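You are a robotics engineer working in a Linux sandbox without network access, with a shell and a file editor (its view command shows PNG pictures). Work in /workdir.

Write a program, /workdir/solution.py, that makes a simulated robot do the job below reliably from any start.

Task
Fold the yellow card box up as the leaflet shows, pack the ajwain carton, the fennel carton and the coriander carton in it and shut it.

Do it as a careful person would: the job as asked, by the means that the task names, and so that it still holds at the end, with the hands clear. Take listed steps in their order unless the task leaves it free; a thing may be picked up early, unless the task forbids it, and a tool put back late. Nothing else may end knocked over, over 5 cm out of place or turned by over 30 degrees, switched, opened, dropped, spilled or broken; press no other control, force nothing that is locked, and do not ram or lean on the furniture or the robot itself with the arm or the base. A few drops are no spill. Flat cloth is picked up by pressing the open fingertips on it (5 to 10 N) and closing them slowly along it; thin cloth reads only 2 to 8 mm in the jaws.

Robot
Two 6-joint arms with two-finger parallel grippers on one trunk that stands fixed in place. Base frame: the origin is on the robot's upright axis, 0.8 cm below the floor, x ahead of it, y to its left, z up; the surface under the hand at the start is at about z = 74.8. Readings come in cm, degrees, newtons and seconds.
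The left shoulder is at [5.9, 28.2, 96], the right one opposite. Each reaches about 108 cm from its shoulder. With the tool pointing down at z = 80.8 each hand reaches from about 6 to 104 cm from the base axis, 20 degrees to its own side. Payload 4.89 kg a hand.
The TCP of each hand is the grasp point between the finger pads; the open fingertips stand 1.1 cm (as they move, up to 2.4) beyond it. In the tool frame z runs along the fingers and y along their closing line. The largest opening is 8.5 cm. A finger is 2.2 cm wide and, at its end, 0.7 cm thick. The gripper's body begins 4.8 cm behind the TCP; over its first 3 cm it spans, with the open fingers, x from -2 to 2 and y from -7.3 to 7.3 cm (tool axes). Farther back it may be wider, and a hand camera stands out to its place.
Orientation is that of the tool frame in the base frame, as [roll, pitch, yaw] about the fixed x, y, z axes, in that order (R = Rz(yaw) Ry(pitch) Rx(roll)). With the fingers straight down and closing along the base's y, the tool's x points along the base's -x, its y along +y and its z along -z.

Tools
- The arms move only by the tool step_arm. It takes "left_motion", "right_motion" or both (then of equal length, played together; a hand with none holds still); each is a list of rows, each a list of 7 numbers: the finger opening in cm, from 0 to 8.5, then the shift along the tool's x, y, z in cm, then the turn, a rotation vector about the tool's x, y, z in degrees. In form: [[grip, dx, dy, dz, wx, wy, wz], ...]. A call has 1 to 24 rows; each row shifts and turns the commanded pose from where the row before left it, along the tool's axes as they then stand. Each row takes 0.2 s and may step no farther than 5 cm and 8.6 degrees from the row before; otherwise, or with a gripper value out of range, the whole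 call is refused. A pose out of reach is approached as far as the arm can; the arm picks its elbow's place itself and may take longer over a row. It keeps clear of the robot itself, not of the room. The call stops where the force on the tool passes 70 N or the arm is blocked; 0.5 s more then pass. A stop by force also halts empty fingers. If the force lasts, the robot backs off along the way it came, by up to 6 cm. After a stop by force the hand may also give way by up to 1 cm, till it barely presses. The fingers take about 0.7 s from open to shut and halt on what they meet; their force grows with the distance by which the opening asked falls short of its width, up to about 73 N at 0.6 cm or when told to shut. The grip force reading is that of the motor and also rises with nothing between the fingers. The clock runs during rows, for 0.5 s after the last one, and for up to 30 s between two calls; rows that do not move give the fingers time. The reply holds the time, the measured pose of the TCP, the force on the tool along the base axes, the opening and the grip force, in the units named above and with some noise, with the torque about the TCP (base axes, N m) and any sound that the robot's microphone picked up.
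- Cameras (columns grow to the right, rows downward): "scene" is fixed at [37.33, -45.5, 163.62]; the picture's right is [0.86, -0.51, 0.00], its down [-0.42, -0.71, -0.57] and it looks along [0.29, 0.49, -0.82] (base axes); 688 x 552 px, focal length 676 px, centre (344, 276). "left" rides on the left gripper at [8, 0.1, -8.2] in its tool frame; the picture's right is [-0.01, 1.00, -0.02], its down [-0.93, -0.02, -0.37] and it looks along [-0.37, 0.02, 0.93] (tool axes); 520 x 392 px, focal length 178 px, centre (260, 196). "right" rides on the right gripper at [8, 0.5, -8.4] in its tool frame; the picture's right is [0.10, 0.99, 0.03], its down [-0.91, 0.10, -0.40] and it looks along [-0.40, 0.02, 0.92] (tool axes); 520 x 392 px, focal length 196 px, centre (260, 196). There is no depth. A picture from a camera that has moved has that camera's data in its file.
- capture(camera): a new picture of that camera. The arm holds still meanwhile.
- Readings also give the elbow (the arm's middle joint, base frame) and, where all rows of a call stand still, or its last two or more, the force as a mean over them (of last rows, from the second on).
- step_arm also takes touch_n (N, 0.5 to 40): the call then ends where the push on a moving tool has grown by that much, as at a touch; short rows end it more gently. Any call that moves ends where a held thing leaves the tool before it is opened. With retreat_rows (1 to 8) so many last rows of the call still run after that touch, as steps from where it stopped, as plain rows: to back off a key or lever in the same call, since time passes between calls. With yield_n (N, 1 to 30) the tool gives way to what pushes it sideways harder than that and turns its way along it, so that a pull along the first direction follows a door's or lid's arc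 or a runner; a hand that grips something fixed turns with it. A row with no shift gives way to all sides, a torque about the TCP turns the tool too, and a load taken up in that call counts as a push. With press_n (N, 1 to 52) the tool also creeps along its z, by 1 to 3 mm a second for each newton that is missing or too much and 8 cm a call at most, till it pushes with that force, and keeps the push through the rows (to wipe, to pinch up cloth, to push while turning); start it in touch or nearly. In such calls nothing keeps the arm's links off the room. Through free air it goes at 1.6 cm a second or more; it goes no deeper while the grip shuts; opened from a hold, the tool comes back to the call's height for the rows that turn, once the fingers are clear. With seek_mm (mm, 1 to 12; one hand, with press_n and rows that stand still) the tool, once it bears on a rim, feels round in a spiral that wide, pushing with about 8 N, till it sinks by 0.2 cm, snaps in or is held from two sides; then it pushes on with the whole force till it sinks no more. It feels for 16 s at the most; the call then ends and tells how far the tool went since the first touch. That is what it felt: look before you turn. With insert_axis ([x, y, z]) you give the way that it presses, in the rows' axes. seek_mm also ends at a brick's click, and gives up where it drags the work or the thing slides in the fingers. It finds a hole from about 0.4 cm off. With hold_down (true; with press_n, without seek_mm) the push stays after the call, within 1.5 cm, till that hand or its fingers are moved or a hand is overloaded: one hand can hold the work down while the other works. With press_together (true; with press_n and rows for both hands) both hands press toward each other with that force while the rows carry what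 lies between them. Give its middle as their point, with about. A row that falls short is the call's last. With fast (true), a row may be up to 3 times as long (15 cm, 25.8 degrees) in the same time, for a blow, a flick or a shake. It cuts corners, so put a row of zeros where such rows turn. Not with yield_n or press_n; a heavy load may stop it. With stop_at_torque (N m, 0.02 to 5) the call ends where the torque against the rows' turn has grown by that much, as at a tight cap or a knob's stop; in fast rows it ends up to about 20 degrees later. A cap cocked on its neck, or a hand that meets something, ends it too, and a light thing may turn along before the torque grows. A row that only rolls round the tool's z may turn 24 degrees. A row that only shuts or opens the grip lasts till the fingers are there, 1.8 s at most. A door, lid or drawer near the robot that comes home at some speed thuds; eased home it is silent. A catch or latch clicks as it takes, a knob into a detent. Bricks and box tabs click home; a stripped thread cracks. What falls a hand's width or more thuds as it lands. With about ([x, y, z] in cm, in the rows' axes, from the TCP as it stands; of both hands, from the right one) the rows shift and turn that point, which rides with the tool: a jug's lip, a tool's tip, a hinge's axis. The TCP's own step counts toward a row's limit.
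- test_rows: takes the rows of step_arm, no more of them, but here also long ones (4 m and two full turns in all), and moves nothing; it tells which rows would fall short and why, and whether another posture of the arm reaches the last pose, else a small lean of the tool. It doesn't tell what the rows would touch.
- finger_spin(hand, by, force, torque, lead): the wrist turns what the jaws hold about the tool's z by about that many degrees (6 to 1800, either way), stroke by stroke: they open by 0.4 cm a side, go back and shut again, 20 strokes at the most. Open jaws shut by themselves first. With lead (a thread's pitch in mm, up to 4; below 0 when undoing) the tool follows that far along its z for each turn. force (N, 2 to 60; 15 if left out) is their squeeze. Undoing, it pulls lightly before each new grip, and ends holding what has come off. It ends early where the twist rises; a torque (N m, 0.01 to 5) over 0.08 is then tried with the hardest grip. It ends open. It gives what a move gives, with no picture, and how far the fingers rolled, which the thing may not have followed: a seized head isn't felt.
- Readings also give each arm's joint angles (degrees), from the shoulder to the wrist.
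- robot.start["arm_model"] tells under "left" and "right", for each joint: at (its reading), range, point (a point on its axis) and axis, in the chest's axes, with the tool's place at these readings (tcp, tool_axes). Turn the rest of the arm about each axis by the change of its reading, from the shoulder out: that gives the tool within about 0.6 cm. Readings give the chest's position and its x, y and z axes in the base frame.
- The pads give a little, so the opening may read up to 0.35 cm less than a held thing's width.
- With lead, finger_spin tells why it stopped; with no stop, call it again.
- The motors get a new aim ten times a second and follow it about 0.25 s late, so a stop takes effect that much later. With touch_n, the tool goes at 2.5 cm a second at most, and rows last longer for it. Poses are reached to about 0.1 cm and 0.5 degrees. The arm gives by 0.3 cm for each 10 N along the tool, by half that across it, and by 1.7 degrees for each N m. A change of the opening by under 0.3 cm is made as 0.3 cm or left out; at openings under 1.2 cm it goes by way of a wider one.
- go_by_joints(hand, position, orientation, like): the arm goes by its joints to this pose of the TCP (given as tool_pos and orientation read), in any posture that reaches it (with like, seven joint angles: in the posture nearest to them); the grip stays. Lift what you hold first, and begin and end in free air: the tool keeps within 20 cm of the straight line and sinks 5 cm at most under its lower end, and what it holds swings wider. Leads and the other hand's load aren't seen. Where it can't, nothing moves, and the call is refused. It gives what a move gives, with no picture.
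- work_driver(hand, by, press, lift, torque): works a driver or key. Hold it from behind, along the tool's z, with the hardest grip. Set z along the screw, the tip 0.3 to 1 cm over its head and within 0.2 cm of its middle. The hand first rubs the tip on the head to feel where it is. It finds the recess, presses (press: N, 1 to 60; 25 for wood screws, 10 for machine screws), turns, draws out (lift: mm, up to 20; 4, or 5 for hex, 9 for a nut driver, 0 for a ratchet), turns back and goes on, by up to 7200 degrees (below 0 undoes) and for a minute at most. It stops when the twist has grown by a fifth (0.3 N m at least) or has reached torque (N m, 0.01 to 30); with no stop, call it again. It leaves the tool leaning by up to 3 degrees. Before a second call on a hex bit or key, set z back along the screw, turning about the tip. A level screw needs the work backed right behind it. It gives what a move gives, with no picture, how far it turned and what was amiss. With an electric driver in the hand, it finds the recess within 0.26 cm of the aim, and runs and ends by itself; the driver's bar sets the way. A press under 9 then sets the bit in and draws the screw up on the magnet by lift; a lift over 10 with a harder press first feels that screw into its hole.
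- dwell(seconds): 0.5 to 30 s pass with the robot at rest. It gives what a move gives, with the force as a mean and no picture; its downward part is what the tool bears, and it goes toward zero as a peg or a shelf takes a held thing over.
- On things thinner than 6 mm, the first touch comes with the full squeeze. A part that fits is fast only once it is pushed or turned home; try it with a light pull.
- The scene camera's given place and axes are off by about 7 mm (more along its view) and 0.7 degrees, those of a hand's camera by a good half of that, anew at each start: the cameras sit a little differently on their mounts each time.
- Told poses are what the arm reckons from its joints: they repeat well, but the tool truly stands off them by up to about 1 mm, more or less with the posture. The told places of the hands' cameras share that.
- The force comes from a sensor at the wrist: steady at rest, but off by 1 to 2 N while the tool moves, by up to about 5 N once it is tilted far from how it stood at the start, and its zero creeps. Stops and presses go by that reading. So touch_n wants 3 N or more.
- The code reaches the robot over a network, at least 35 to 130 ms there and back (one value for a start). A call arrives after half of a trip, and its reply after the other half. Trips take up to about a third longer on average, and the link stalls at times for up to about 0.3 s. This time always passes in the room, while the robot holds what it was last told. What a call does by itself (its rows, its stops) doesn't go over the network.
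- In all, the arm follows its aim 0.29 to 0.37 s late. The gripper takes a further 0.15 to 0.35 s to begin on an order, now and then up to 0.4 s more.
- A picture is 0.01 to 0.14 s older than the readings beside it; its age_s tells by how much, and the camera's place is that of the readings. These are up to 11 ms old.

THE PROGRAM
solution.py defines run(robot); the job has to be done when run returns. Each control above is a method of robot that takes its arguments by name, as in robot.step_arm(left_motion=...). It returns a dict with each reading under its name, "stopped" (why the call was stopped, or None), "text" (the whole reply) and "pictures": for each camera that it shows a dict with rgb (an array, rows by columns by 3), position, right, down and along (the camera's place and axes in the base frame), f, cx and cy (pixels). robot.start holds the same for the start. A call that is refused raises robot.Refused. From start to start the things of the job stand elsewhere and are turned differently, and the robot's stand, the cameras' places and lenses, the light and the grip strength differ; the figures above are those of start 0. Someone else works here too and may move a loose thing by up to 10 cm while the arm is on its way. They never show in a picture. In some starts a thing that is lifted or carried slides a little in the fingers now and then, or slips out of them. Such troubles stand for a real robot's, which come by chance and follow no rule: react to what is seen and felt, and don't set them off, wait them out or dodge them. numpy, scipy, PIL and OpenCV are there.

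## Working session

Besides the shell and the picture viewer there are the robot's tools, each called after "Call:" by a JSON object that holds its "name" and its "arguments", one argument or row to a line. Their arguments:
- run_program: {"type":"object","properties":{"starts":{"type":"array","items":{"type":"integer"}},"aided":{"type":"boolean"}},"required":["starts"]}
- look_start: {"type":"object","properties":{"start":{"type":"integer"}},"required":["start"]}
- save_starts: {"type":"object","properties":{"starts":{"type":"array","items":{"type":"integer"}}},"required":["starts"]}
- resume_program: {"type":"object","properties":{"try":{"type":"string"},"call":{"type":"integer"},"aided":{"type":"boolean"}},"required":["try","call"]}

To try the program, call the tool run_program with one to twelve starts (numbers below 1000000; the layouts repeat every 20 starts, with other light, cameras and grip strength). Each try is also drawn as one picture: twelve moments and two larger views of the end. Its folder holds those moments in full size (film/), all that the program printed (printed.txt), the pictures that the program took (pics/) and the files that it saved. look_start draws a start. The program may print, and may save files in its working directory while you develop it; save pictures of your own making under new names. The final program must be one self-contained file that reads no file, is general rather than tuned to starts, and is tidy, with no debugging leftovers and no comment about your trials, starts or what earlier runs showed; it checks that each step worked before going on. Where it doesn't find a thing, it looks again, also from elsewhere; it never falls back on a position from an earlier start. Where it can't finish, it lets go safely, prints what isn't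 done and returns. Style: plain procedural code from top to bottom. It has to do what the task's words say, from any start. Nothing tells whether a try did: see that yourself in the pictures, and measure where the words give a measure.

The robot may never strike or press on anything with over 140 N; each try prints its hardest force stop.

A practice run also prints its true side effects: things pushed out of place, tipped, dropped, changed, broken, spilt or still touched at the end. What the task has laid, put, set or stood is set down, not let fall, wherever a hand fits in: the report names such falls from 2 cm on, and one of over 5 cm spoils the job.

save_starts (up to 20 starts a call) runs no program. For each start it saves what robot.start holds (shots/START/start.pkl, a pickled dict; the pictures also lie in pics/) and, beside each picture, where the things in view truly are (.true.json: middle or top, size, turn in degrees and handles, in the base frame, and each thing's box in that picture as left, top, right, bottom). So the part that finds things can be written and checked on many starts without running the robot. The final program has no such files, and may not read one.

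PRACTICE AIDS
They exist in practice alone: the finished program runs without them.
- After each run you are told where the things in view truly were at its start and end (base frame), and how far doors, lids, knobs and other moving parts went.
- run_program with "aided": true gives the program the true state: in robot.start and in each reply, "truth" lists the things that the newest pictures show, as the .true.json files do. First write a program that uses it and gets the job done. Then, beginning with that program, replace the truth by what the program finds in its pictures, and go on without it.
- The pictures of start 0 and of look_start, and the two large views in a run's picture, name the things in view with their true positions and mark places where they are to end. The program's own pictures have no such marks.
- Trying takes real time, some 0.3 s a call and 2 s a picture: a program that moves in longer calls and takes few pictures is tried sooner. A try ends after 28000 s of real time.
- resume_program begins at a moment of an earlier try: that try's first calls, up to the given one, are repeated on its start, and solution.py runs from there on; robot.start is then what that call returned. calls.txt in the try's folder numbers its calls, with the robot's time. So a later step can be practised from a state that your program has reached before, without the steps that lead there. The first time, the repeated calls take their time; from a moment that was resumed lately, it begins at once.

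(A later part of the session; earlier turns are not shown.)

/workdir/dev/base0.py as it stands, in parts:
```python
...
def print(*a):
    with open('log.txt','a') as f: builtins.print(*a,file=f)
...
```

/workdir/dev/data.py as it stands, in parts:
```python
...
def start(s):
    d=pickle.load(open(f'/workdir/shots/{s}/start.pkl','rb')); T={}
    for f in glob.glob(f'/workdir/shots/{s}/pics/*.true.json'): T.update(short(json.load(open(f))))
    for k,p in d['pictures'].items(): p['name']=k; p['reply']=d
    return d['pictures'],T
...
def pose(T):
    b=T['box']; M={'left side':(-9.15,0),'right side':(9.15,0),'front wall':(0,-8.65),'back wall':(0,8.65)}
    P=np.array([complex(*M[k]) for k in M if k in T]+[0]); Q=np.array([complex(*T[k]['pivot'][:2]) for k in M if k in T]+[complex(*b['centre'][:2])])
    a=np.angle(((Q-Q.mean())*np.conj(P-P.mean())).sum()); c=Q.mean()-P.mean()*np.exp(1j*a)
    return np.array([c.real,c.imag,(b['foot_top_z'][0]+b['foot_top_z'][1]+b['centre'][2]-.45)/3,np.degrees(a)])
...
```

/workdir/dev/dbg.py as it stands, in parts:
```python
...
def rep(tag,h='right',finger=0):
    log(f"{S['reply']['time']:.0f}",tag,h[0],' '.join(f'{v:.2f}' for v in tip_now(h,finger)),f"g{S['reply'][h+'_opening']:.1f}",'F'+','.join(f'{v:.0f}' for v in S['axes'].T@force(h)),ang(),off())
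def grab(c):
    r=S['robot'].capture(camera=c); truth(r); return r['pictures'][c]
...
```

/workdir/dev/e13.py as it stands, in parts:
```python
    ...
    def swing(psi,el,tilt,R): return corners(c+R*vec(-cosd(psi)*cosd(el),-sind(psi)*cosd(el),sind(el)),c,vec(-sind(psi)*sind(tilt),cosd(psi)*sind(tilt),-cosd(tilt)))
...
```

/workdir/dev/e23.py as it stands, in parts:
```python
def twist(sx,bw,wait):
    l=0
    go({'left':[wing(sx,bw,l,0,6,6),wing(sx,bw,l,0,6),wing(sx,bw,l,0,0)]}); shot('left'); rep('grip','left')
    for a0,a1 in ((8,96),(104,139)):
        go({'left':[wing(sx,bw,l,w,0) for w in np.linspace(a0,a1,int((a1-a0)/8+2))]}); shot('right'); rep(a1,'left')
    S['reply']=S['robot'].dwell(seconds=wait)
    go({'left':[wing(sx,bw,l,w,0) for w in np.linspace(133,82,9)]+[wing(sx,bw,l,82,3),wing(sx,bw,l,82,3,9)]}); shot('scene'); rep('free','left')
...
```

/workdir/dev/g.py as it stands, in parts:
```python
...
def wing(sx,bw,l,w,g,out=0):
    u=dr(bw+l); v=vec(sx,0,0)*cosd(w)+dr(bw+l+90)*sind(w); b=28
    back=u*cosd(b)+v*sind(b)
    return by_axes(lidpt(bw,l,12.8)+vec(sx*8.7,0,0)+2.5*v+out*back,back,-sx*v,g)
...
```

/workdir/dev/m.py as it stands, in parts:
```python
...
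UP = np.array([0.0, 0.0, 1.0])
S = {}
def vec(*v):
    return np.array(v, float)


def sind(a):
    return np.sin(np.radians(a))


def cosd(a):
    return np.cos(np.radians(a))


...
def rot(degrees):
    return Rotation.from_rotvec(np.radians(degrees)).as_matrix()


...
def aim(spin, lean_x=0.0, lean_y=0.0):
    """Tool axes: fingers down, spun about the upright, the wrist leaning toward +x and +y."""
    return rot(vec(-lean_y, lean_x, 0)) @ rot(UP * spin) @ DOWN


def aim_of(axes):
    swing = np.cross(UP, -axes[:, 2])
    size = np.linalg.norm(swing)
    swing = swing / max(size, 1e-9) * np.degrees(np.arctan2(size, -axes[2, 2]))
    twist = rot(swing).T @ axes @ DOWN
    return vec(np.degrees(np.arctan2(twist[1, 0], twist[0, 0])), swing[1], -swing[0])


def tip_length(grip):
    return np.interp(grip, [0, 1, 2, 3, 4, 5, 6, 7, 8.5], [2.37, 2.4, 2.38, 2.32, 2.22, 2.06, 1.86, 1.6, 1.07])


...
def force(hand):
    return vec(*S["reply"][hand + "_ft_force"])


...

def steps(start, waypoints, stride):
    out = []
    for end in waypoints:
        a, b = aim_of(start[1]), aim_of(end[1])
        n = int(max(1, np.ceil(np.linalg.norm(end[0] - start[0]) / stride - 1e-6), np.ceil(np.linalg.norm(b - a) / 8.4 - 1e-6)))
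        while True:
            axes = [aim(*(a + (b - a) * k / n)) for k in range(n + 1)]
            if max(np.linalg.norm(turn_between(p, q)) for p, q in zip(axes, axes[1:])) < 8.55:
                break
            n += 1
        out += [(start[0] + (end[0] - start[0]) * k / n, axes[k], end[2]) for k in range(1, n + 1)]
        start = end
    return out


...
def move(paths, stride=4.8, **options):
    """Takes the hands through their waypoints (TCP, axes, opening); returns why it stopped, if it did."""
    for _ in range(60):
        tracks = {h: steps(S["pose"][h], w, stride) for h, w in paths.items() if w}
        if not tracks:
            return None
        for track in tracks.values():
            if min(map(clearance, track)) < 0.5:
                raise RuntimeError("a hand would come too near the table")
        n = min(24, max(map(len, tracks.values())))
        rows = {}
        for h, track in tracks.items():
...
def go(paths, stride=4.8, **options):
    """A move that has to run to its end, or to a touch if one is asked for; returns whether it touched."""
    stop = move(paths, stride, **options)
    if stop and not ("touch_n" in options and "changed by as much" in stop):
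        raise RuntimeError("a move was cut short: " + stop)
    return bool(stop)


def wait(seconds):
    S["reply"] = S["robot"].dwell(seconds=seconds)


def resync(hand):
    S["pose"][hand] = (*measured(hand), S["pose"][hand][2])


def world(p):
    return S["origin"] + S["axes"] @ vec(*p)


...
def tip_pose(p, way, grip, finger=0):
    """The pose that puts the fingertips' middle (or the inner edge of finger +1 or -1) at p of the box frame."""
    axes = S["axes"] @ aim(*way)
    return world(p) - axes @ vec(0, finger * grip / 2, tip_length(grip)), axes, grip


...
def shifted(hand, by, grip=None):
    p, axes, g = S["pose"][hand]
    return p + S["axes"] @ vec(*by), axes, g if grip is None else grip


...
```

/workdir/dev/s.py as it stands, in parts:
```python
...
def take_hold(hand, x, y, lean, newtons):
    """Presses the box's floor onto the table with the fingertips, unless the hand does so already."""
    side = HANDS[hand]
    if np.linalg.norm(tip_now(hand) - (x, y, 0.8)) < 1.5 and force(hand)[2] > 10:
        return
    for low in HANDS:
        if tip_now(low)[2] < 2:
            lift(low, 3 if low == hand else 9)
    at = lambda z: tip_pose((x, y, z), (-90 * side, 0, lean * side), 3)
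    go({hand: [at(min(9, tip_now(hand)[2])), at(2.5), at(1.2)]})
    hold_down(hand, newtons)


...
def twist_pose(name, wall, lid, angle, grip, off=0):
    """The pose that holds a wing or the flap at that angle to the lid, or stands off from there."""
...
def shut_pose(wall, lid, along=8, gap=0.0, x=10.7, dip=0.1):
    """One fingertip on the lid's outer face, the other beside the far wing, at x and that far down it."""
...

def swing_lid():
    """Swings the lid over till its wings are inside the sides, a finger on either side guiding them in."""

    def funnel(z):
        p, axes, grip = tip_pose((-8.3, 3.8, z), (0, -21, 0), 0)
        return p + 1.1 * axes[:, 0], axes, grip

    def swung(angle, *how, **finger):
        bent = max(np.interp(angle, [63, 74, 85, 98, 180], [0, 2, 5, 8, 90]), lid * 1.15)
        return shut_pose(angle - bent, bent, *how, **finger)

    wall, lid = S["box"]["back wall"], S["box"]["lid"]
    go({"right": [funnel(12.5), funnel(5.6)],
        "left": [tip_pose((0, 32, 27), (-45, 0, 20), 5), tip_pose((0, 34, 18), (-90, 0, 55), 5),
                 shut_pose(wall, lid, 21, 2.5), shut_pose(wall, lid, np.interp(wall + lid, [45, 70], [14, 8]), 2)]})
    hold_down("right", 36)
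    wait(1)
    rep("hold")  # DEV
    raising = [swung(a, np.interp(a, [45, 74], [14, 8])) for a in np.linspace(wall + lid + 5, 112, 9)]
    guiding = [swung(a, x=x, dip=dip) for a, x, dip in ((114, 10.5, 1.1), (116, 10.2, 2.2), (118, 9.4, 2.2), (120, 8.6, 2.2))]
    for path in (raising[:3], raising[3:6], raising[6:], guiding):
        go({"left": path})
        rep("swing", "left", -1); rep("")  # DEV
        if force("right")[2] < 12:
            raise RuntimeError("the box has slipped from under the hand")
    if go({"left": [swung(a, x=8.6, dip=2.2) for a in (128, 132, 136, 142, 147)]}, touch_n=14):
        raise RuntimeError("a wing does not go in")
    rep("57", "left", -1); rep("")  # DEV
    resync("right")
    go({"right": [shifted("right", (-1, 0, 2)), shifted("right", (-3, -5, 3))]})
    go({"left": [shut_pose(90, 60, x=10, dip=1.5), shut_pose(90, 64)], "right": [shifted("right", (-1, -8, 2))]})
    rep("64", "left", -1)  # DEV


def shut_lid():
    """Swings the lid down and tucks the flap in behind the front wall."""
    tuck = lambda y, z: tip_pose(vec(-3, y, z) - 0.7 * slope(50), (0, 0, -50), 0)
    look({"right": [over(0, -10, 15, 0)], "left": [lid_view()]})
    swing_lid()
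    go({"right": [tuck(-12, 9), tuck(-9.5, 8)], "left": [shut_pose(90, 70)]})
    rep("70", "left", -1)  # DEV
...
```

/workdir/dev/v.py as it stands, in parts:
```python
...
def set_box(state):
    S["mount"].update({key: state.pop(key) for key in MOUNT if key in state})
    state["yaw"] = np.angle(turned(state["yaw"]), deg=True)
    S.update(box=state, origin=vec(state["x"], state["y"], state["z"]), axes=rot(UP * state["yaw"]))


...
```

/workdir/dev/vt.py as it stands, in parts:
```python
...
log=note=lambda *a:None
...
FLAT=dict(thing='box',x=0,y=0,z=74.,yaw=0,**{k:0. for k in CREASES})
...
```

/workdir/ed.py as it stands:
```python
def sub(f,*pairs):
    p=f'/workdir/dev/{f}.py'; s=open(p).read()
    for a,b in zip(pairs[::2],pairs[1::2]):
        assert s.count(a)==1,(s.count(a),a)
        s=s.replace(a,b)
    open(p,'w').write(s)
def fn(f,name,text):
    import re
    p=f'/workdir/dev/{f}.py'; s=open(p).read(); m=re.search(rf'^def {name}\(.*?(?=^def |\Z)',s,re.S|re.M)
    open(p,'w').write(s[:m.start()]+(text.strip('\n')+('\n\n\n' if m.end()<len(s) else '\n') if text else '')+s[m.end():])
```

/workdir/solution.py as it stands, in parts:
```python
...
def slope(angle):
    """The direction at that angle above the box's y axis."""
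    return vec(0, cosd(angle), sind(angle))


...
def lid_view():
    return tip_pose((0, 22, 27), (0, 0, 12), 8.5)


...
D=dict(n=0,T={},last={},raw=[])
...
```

```bash
cd /workdir && python3 - <<'E'
from ed import *
fn('m','hold_down','''
def hold_down(hand, newtons, path=None):
    """Presses straight down, along the path if there is one, and keeps pressing."""
    down = S["pose"][hand][1].T @ -UP
    go({hand: path or [S["pose"][hand]] * 2}, press_n=newtons, hold_down=True, insert_axis=[float(v) for v in down])
    resync(hand)
''')
fn('s','swing_lid','''
def swing_lid():
    """Swings the lid over till its wings are inside the sides. Of the left hand, one finger pushes the lid and the other
    the far wing; of the right hand, one finger holds the near side down and the other pushes the near wing."""
    fulcrum, normal = world((-9, -3.2, 4.95)), S["axes"] @ vec(cosd(64), 0, sind(64))

    def pivoted(pose, degrees):
        turn = rot(normal * degrees)
        return fulcrum + turn @ (pose[0] - fulcrum), turn @ pose[1], pose[2]

    def on_side(z):
        axes = S["axes"] @ rot(vec(3, 0, 0)) @ aim(0, -64, 0)
        p, axes, grip = pivoted((fulcrum - axes @ vec(1.1, -3.3, tip_length(6.6) - 0.8), axes, 6.6), 26)
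        return p + UP * z, axes, grip

    def swung(angle, *how, **finger):
        bent = max(np.interp(angle, [63, 74, 85, 98, 180], [0, 2, 5, 8, 90]), lid * 1.15)
        return shut_pose(angle - bent, bent, *how, **finger)

    wall, lid = S["box"]["back wall"], S["box"]["lid"]
    go({"right": [on_side(8), on_side(3), on_side(0.5)],
        "left": [tip_pose((0, 32, 27), (-45, 0, 20), 5), tip_pose((0, 34, 18), (-90, 0, 55), 5),
                 shut_pose(wall, lid, 21, 2.5), shut_pose(wall, lid, np.interp(wall + lid, [45, 70], [14, 8]), 2)]})
    hold_down("right", 40)
    wait(1)
    rep("hold", "right", -1)  # DEV
    raising = [swung(a, np.interp(a, [45, 74], [14, 8])) for a in np.linspace(wall + lid + 5, 112, 9)]
    guiding = [swung(a, x=x, dip=dip) for a, x, dip in ((116, 10.5, 1.1), (120, 10.2, 2.2), (123, 9.8, 2.2), (125, 9.3, 2.2))]
    for path in (raising[:3], raising[3:6], raising[6:], guiding):
        go({"left": path})
        rep("swing", "left", -1); rep("", "right", -1)  # DEV
        if force("right")[2] < 12:
            raise RuntimeError("the box has slipped from under the hand")
    resync("right")
    hold_down("right", 30, [pivoted(S["pose"]["right"], -degrees) for degrees in range(3, 19, 3)])
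    rep("pivoted", "right", 1)  # DEV
    if go({"left": [swung(a, x=8.6, dip=2.2) for a in (125, 129, 133, 138, 143)]}, touch_n=14):
        raise RuntimeError("a wing does not go in")
    rep("53", "left", -1); rep("", "right", 1)  # DEV
    go({"left": [shut_pose(90, 54, x=10, dip=1.5), shut_pose(90, 55)]})
    resync("right")
    go({"right": [shifted("right", (-0.6, 0, 0.9)), shifted("right", (-4, 0, 2))]})
    rep("free", "left", -1)  # DEV
    go({"left": [shut_pose(90, 60), shut_pose(90, 64)], "right": [shifted("right", (0, -12, 4), 0)]})
    rep("64", "left", -1)  # DEV
''')
E
./mk 9 039_start3 9
```

```text
['291 543.4 s dwell']
```

Call:
{"name": "resume_program", "arguments": {
  "try": "039_start3",
  "call": 291,
  "aided": true
}}

```text
start 3: the program ran to its end; ended at 561 s after 14 calls; force stops 0; side effects: seed box lid is still touched; seed box left side is still touched; seed box roll is still touched; seed box left dust is still touched; picture: runs/042_start3/film.png
truly, at the start (base frame, cm): yellow card box middle [75.7, 17.5, 74.8], turned 4.0 degrees; ajwain carton middle [57.1, -14.6, 75.8], turned 77.0 degrees; yellow card box inside top [75.7, 17.6, 75.0], turned 4.0 degrees; fennel carton middle [68.4, -11.8, 75.8], turned -6.0 degrees; coriander carton middle [90.4, -15.9, 75.8], turned -146.0 degrees; yellow card box left back ear middle [63.5, 27.8, 74.8], turned to 0.0 degrees (shut 90.0, open 0.0); yellow card box left side middle [64.2, 16.8, 74.8], turned to 0.0 degrees (shut 90.0, open 0.0); yellow card box left front ear middle [64.9, 5.5, 74.8], turned to -0.0 degrees (shut 90.0, open 0.0); yellow card box left lid wing middle [63.8, 38.7, 74.8], turned to 0.0 degrees (shut 90.0, open 0.0);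 yellow card box inner wall middle [76.8, 1.0, 74.8], turned to 0.0 degrees (shut 90.0, open 0.0); yellow card box back wall middle [75.0, 28.5, 74.8], turned to -0.0 degrees (shut 90.0, open 0.0); yellow card box wall top middle [76.6, 3.7, 74.8], turned to -0.0 degrees (shut 90.0, open 0.0); yellow card box front wall middle [76.4, 6.4, 74.8], turned to -0.0 degrees (shut 90.0, open 0.0); yellow card box lid middle [74.4, 39.1, 74.8], turned to 0.0 degrees (shut 90.0, open 0.0)
truly, at the end (base frame, cm): yellow card box middle [73.2, 6.8, 74.8], turned 11.0 degrees; ajwain carton middle [78.6, 8.4, 76.1], turned 99.0 degrees; yellow card box right lid wing middle [81.5, 11.1, 85.9], turned to 78.8 degrees (shut 90.0, open 0.0); yellow card box left side middle [64.1, 5.1, 77.2], turned to 89.3 degrees (shut 90.0, open 0.0); yellow card box left lid wing middle [63.4, 7.7, 85.9], turned to 69.0 degrees (shut 90.0, open 0.0); yellow card box lid middle [72.3, 11.1, 86.6], turned to 30.8 degrees (shut 90.0, open 0.0); yellow card box right back ear middle [77.9, 16.2, 77.2], turned to 90.1 degrees (shut 90.0, open 0.0); yellow card box right side middle [82.1, 8.6, 77.2], turned to 89.7 degrees (shut 90.0, open 0.0); yellow card box inner wall middle [74.7, -1.0, 77.2], turned to 87.4 degrees (shut 90.0, open 0.0); yellow card box lid flap middle [73.5, 5.1, 92.8], turned to 79.2 degrees (shut 90.0, open 0.0); yellow card box front wall middle [74.8, -1.7, 77.2], turned to 89.4 degrees (shut 90.0, open 0.0); yellow card box back wall middle [71.5, 15.3, 77.2], turned to 90.6 degrees (shut 90.0, open 0.0); leaflet middle [116.7, 11.9, 87.9], turned -97.0 degrees
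truly, parts that move: yellow card box left back ear turns from 90 (shut) to 0 (open) degrees: 0 at the start, 0 to 90.1 on the way, 90.1 at the end; yellow card box left side turns from 90 (shut) to 0 (open) degrees: 0 at the start, 0 to 90.3 on the way, 89.3 at the end; yellow card box left front ear turns from 90 (shut) to 0 (open) degrees: -0 at the start, -0 to -0 on the way, -0 at the end; yellow card box left lid wing turns from 90 (shut) to 0 (open) degrees: 0 at the start, 0 to 79.5 on the way, 69 at the end; yellow card box inner wall turns from 90 (shut) to 0 (open) degrees: 0 at the start, 0 to 87.4 on the way, 87.4 at the end; yellow card box back wall turns from 90 (shut) to 0 (open) degrees: -0 at the start, -0 to 90.6 on the way, 90.6 at the end; yellow card box wall top turns from 90 (shut) to 0 (open) degrees: -0 at the start, -0 to 91.7 on the way, 91.7 at the end; yellow card box front wall turns from 90 (shut) to 0 (open) degrees: -0 at the start, -0 to 89.4 on the way, 89.4 at the end
```

```bash
cd /workdir && ./lg
```

```text
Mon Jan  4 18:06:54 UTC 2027
/workdir/runs/042_start3
== 9 shut the lid t=543.4
547 look1 box a0.62 at 74.1,6.9,13 err -0.1 -0.0 -0.0 -0.3
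555 hold r -7.69 -3.19 4.90 g6.8 F1,-3,33 fw=89 wt=92 iw=87 bw=33 f=79 fbe=85 fW=79 ns=90 nbe=86 nW=80 | 0.1 -0.0 0.1
556 swing l 3.52 17.36 12.74 g7.2 F-4,1,1 bw=63 l=3 fbe=88 | -1.3 1.2 4.0
556  r -7.69 -3.20 4.88 g6.8 F1,-2,33  | -1.3 1.2 4.0
557 swing l 3.53 10.91 12.05 g7.2 F-3,2,0 bw=87 l=5 nbe=89 | -1.3 1.2 4.3
557  r -7.72 -3.20 4.88 g6.8 F0,-2,33  | -1.3 1.2 4.3
559 swing l 3.59 6.83 11.85 g7.2 F-1,6,1 l=28 fs=90 fbe=90 | -1.3 1.0 3.3 TILT1
559  r -7.77 -3.27 4.91 g6.8 F-0,-5,32  | -1.3 1.0 3.3 TILT1
561 swing l 3.70 5.29 11.38 g6.4 F-1,6,4 l=31 nW=69 | -0.9 0.1 -2.2
561  r -7.78 -3.18 4.95 g6.7 F-1,-6,34  | -0.9 0.1 -2.2
FAIL RuntimeError('a hand would come too near the table') ['shut_lid:1296', 'swing_lid:1279', 'hold_down:191', 'go:149', 'move:115']
561 end l 6.65 4.31 10.70 g6.4 F-1,6,4  | -0.9 0.1 -2.2
561 end r -9.10 -0.16 5.60 g6.7 F-1,-6,34  | -0.9 0.1 -2.2
```

```bash
cd /workdir && python3 - <<'E'
from ed import *
sub('s','vec(cosd(64), 0, sind(64))','vec(cosd(76), 0, sind(76))',
'rot(vec(3, 0, 0)) @ aim(0, -64, 0)','rot(vec(4, 0, 0)) @ aim(180, -76, 0)',
'vec(1.1, -3.3, tip_length(6.6) - 0.8), axes, 6.6), 26)','vec(-1.1, 3.3, tip_length(6.6) - 1.3), axes, 6.6), 26)',
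'''    go({"right": [on_side(8), on_side(3), on_side(0.5)],
''','''    go({"right": [tip_pose((-9, -4, 15), (spin, -lean, 0), 6.6) for spin, lean in ((70, 10), (140, 30))] + [on_side(8), on_side(3), on_side(0.5)],
''','rep("hold", "right", -1)','grab("right"); rep("hold", "right", 1); log(S["reply"]["right_joint angles"])','rep("", "right", -1)','rep("A", "right", 1)',
'rep("pivoted", "right", 1)','rep("pivoted", "right", -1)','rep("", "right", 1)','rep("B", "right", -1)',
'"right": [shifted("right", (0, -12, 4), 0)]})','"right": [tip_pose((-14, -10, 12), (140, -40, 0), 0), tip_pose((-10, -14, 12), (70, -10, -25), 0)]})')
sub('m','''        a, b = aim_of(start[1]), aim_of(end[1])
''','''        a, b = aim_of(start[1]), aim_of(end[1])
''','return vec(np.degrees(np.arctan2(twist[1, 0], twist[0, 0])), swing[1], -swing[0])','return vec((np.degrees(np.arctan2(twist[1, 0], twist[0, 0])) + 140) % 360 - 140, swing[1], -swing[0])')
E
python3 - <<'E'
exec(open('/workdir/dev/vt.py').read()); exec(open('/workdir/dev/s.py').read())
for yaw in (-16,0,16):
    set_box({**FLAT,'yaw':yaw})
    print(yaw,[aim_of(twist_pose(n,38,0,a,0)[1])[0].round() for n in('near wing','far wing','flap') for a in (0,139)], aim_of(S['axes']@rot(vec(cosd(76),0,sind(76))*26)@rot(vec(4,0,0))@aim(180,-76,0)), [aim_of(shut_pose(90,l,x=8.6,dip=2.2)[1])[0].round() for l in (30,53)])
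E
```

```text
-16 [np.float64(-2.0), np.float64(113.0), np.float64(-30.0), np.float64(215.0), np.float64(-21.0), np.float64(-7.0)] [181.34 -75.98 -15.69] [np.float64(-124.0), np.float64(-116.0)]
0 [np.float64(14.0), np.float64(129.0), np.float64(-14.0), np.float64(-129.0), np.float64(-5.0), np.float64(9.0)] [197.34 -68.71 -36.02] [np.float64(-108.0), np.float64(-100.0)]
16 [np.float64(30.0), np.float64(145.0), np.float64(2.0), np.float64(-113.0), np.float64(11.0), np.float64(25.0)] [213.34 -56.12 -53.57] [np.float64(-92.0), np.float64(-84.0)]
```

```bash
cd /workdir && python3 - <<'E'
from ed import *
sub('m','def aim_of(axes):','def aim_of(hand, axes):','return vec((np.degrees(np.arctan2(twist[1, 0], twist[0, 0])) + 140) % 360 - 140, swing[1], -swing[0])',
'''least = -180 if hand == "left" else -140
    return vec((np.degrees(np.arctan2(twist[1, 0], twist[0, 0])) - least) % 360 + least, swing[1], -swing[0])''',
'def steps(start, waypoints, stride):','def steps(hand, waypoints, stride):','''    out = []
    for end in waypoints:
        a, b = aim_of(start[1]), aim_of(end[1])''','''    start, out = S["pose"][hand], []
    for end in waypoints:
        a, b = aim_of(hand, start[1]), aim_of(hand, end[1])''','steps(S["pose"][h], w, stride)','steps(h, w, stride)')
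E
./mk 9 039_start3 9
```

```text
['291 543.4 s dwell']
```

Call:
{"name": "resume_program", "arguments": {
  "try": "039_start3",
  "call": 291,
  "aided": true
}}

```text
start 3: the program ran to its end; ended at 556 s after 9 calls; force stops 0; side effects: pressed on brown table with the arm or base; picture: runs/043_start3/film.png
truly, at the start (base frame, cm): yellow card box middle [75.7, 17.5, 74.8], turned 4.0 degrees; ajwain carton middle [57.1, -14.6, 75.8], turned 77.0 degrees; yellow card box inside top [75.7, 17.6, 75.0], turned 4.0 degrees; fennel carton middle [68.4, -11.8, 75.8], turned -6.0 degrees; coriander carton middle [90.4, -15.9, 75.8], turned -146.0 degrees; yellow card box left back ear middle [63.5, 27.8, 74.8], turned to 0.0 degrees (shut 90.0, open 0.0); yellow card box left side middle [64.2, 16.8, 74.8], turned to 0.0 degrees (shut 90.0, open 0.0); yellow card box left front ear middle [64.9, 5.5, 74.8], turned to -0.0 degrees (shut 90.0, open 0.0); yellow card box left lid wing middle [63.8, 38.7, 74.8], turned to 0.0 degrees (shut 90.0, open 0.0); yellow card box inner wall middle [76.8, 1.0, 74.8], turned to 0.0 degrees (shut 90.0, open 0.0); yellow card box back wall middle [75.0, 28.5, 74.8], turned to -0.0 degrees (shut 90.0, open 0.0); yellow card box wall top middle [76.6, 3.7, 74.8], turned to -0.0 degrees (shut 90.0, open 0.0); yellow card box front wall middle [76.4, 6.4, 74.8], turned to -0.0 degrees (shut 90.0, open 0.0); yellow card box lid middle [74.4, 39.1, 74.8], turned to 0.0 degrees (shut 90.0, open 0.0)
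truly, at the end (base frame, cm): yellow card box middle [74.2, 6.9, 74.8], turned 14.0 degrees; ajwain carton middle [79.5, 8.7, 76.1], turned 102.0 degrees; yellow card box inside top [74.2, 7.1, 75.0], turned 14.0 degrees; fennel carton middle [67.6, 6.1, 76.1], turned 104.0 degrees; coriander carton middle [73.6, 7.6, 76.1], turned -77.0 degrees; yellow card box right lid wing middle [78.6, 27.3, 83.6], turned to 78.8 degrees (shut 90.0, open 0.0); yellow card box lid flap middle [68.2, 31.9, 88.1], turned to 79.3 degrees (shut 90.0, open 0.0); yellow card box left side middle [65.3, 4.8, 77.2], turned to 90.3 degrees (shut 90.0, open 0.0); yellow card box lid middle [69.6, 25.9, 81.9], turned to -0.8 degrees (shut 90.0, open 0.0); yellow card box left back ear middle [66.0, 13.7, 77.2], turned to 85.8 degrees (shut 90.0, open 0.0); yellow card box wall top middle [76.2, -1.2, 79.6], turned to 91.7 degrees (shut 90.0, open 0.0); yellow card box inner wall middle [76.1, -0.8, 77.2], turned to 87.4 degrees (shut 90.0, open 0.0); yellow card box front wall middle [76.2, -1.5, 77.2], turned to 89.4 degrees (shut 90.0, open 0.0); yellow card box left lid wing middle [61.0, 23.1, 83.6], turned to 79.5 degrees (shut 90.0, open 0.0); yellow card box back wall middle [71.7, 17.3, 76.1], turned to 33.4 degrees (shut 90.0, open 0.0); yellow card box right back ear middle [78.5, 16.8, 77.2], turned to 84.8 degrees (shut 90.0, open 0.0)
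truly, parts that move: yellow card box left back ear turns from 90 (shut) to 0 (open) degrees: 0 at the start, 0 to 85.8 on the way, 85.8 at the end; yellow card box left side turns from 90 (shut) to 0 (open) degrees: 0 at the start, 0 to 90.3 on the way, 90.3 at the end; yellow card box left front ear turns from 90 (shut) to 0 (open) degrees: -0 at the start, -0 to 89.6 on the way, 89.6 at the end; yellow card box left lid wing turns from 90 (shut) to 0 (open) degrees: 0 at the start, 0 to 79.5 on the way, 79.5 at the end; yellow card box inner wall turns from 90 (shut) to 0 (open) degrees: 0 at the start, 0 to 87.4 on the way, 87.4 at the end; yellow card box back wall turns from 90 (shut) to 0 (open) degrees: -0 at the start, -0 to 33.4 on the way, 33.4 at the end; yellow card box wall top turns from 90 (shut) to 0 (open) degrees: -0 at the start, -0 to 91.7 on the way, 91.7 at the end; yellow card box front wall turns from 90 (shut) to 0 (open) degrees: -0 at the start, -0 to 89.4 on the way, 89.4 at the end
```

```bash
cd /workdir && ./lg
```

```text
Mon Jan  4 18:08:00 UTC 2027
/workdir/runs/043_start3
== 9 shut the lid t=543.4
547 look1 box a0.65 at 74.1,6.9,13 err -0.1 -0.0 -0.0 -0.2
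TEXT ['the right forearm leant on something, up to 231 N', 'hardest press of base, trunk or arm so far: 216 N']
STOP stopped in row 7 (right hand): the arm was blocked (forearm on somethi
FAIL RuntimeError('a move was cut short: stopped in row 7 (right hand): the arm was blocked (forearm on something outside); the commanded pose is now the measured one') ['shut_lid:1297', 'swing_lid:1266', 'go:152']
556 end l 7.15 25.37 8.77 g7.2 F-4,1,1 fw=89 wt=92 iw=87 bw=33 f=79 fW=79 ns=90 nfe=90 nbe=86 nW=80 | 0.1 -0.0 0.1
556 end r -9.53 0.39 11.71 g6.6 F-3,-2,1  | 0.1 -0.0 0.1
```

```bash
cd /workdir; ./mk 7 039_start3 7 && cat >> solution.py <<'E'
def fold_lid():
    name="near wing"
    def at(angle,grip,off=0,r=3.4):
        wall,lid=S["box"]["back wall"], S["box"]["lid"]; along=slope(wall+lid); sign=-1
        out = vec(sign, 0, 0) * cosd(angle) + slope(wall + lid + 90) * sind(angle)
        p,a,g=twist_pose(name,wall,lid,angle,grip,off)
        return p+S["axes"]@out*(r-2.5),a,g
    go({"left": [at(25, 6, 10), at(0, 6, 6), at(0, 6), at(0, 0)]})
    go({"left": [at(a, 0) for a in np.linspace(0, 130, 20)[1:]]})
    for a in (134,138,142,146,150,154,158):
        go({"left":[at(a,0)]}); grab('right'); rep(a,'left'); log(S['reply']['left_ft_torque'],S['reply']['left_joint angles'][-1],D['T']['left lid wing']['now'])
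        if np.linalg.norm(S['reply']['left_ft_torque'])>1.6: break
    wait(8)
    go({"left": [at(a, 0) for a in np.linspace(a - 6, 88, 9)] + [at(88, 3.5), at(88, 3.5, 8), lid_view()]}); grab('left'); rep('end','left')
E
```

```text
['221 377.2 s dwell']
```

Call:
{"name": "resume_program", "arguments": {
  "try": "039_start3",
  "call": 221,
  "aided": true
}}

```text
start 3: the program ran to its end; ended at 405 s after 14 calls; force stops 0; side effects: seed box is still touched; picture: runs/044_start3/film.png
truly, at the start (base frame, cm): yellow card box middle [75.7, 17.5, 74.8], turned 4.0 degrees; ajwain carton middle [57.1, -14.6, 75.8], turned 77.0 degrees; yellow card box inside top [75.7, 17.6, 75.0], turned 4.0 degrees; fennel carton middle [68.4, -11.8, 75.8], turned -6.0 degrees; coriander carton middle [90.4, -15.9, 75.8], turned -146.0 degrees; yellow card box left back ear middle [63.5, 27.8, 74.8], turned to 0.0 degrees (shut 90.0, open 0.0); yellow card box left side middle [64.2, 16.8, 74.8], turned to 0.0 degrees (shut 90.0, open 0.0); yellow card box left front ear middle [64.9, 5.5, 74.8], turned to -0.0 degrees (shut 90.0, open 0.0); yellow card box left lid wing middle [63.8, 38.7, 74.8], turned to 0.0 degrees (shut 90.0, open 0.0); yellow card box inner wall middle [76.8, 1.0, 74.8], turned to 0.0 degrees (shut 90.0, open 0.0); yellow card box back wall middle [75.0, 28.5, 74.8], turned to -0.0 degrees (shut 90.0, open 0.0); yellow card box wall top middle [76.6, 3.7, 74.8], turned to -0.0 degrees (shut 90.0, open 0.0); yellow card box front wall middle [76.4, 6.4, 74.8], turned to -0.0 degrees (shut 90.0, open 0.0); yellow card box lid middle [74.4, 39.1, 74.8], turned to 0.0 degrees (shut 90.0, open 0.0)
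truly, at the end (base frame, cm): yellow card box middle [73.8, 7.1, 74.8], turned 13.0 degrees; ajwain carton middle [72.0, -34.0, 75.8], turned -7.0 degrees; yellow card box inside top [73.7, 7.3, 75.0], turned 13.0 degrees; fennel carton middle [59.0, -34.1, 75.8], turned -7.0 degrees; coriander carton middle [90.4, -15.9, 75.8], turned -146.0 degrees; yellow card box inner wall middle [75.5, -0.7, 77.2], turned to 87.4 degrees (shut 90.0, open 0.0); yellow card box wall top middle [75.6, -1.0, 79.6], turned to 91.7 degrees (shut 90.0, open 0.0); yellow card box front wall middle [75.7, -1.4, 77.2], turned to 89.4 degrees (shut 90.0, open 0.0); yellow card box left side middle [64.9, 5.1, 77.2], turned to 90.4 degrees (shut 90.0, open 0.0); yellow card box right side middle [82.7, 9.1, 77.2], turned to 89.7 degrees (shut 90.0, open 0.0); yellow card box left back ear middle [65.6, 14.0, 77.2], turned to 86.3 degrees (shut 90.0, open 0.0); yellow card box back wall middle [71.4, 17.4, 76.3], turned to 37.3 degrees (shut 90.0, open 0.0); yellow card box right back ear middle [78.2, 16.9, 77.2], turned to 85.4 degrees (shut 90.0, open 0.0); yellow card box lid flap middle [67.6, 34.1, 87.8], turned to -7.8 degrees (shut 90.0, open 0.0); yellow card box lid middle [69.5, 25.8, 82.3], turned to -3.0 degrees (shut 90.0, open 0.0); yellow card box left lid wing middle [61.0, 23.1, 84.0], turned to 84.2 degrees (shut 90.0, open 0.0)
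truly, parts that move: yellow card box left back ear turns from 90 (shut) to 0 (open) degrees: 0 at the start, -0.3 to 136.2 on the way, 86.3 at the end; yellow card box left side turns from 90 (shut) to 0 (open) degrees: 0 at the start, 0 to 134.3 on the way, 90.4 at the end; yellow card box left front ear turns from 90 (shut) to 0 (open) degrees: -0 at the start, -0.3 to 136.6 on the way, 89.6 at the end; yellow card box left lid wing turns from 90 (shut) to 0 (open) degrees: 0 at the start, -0.2 to 141.7 on the way, 84.2 at the end; yellow card box inner wall turns from 90 (shut) to 0 (open) degrees: 0 at the start, 0 to 108.7 on the way, 87.4 at the end; yellow card box back wall turns from 90 (shut) to 0 (open) degrees: -0 at the start, -0 to 86.3 on the way, 37.3 at the end; yellow card box wall top turns from 90 (shut) to 0 (open) degrees: -0 at the start, -0.3 to 98.4 on the way, 91.7 at the end; yellow card box front wall turns from 90 (shut) to 0 (open) degrees: -0 at the start, -0 to 96.2 on the way, 89.4 at the end
```

```bash
cd /workdir && ./lg
```

```text
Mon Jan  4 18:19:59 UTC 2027
/workdir/runs/044_start3
== 7 fold the wings and the flap t=377.2
387 134 l -6.77 20.82 11.65 g0.3 F-2,0,1 fw=89 wt=92 iw=87 fs=90 ffe=90 ns=90 nfe=90 nbe=86 nW=133 | 0.2 -0.0 0.6
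[-0.03, -0.43, 0.12] 118.6 132.7
388 138 l -6.60 20.89 11.58 g0.3 F-3,0,1 f=-11 nW=137 | 0.2 -0.0 0.4
[0.07, -0.69, 0.11] 120.7 136.6
389 142 l -6.48 21.02 11.39 g0.3 F-4,1,1 f=-19 nW=140 | 0.2 -0.0 0.4
[0.13, -0.85, 0.08] 122.6 140.3
390 146 l -6.42 21.14 11.25 g0.4 F-7,1,0 l=-2 | 0.2 -0.1 0.4
[0.45, -1.43, -0.68] 123.6 141.4
405 end l -0.02 21.98 26.99 g8.5 F-1,1,-0 bw=37 f=-8 fbe=85 | 0.3 -0.1 0.5
== done t=404.8
fw=89 wt=92 iw=87 bw=37 l=-3 f=-8 fs=90 fbe=85 ns=90 nbe=86 nW=84
```

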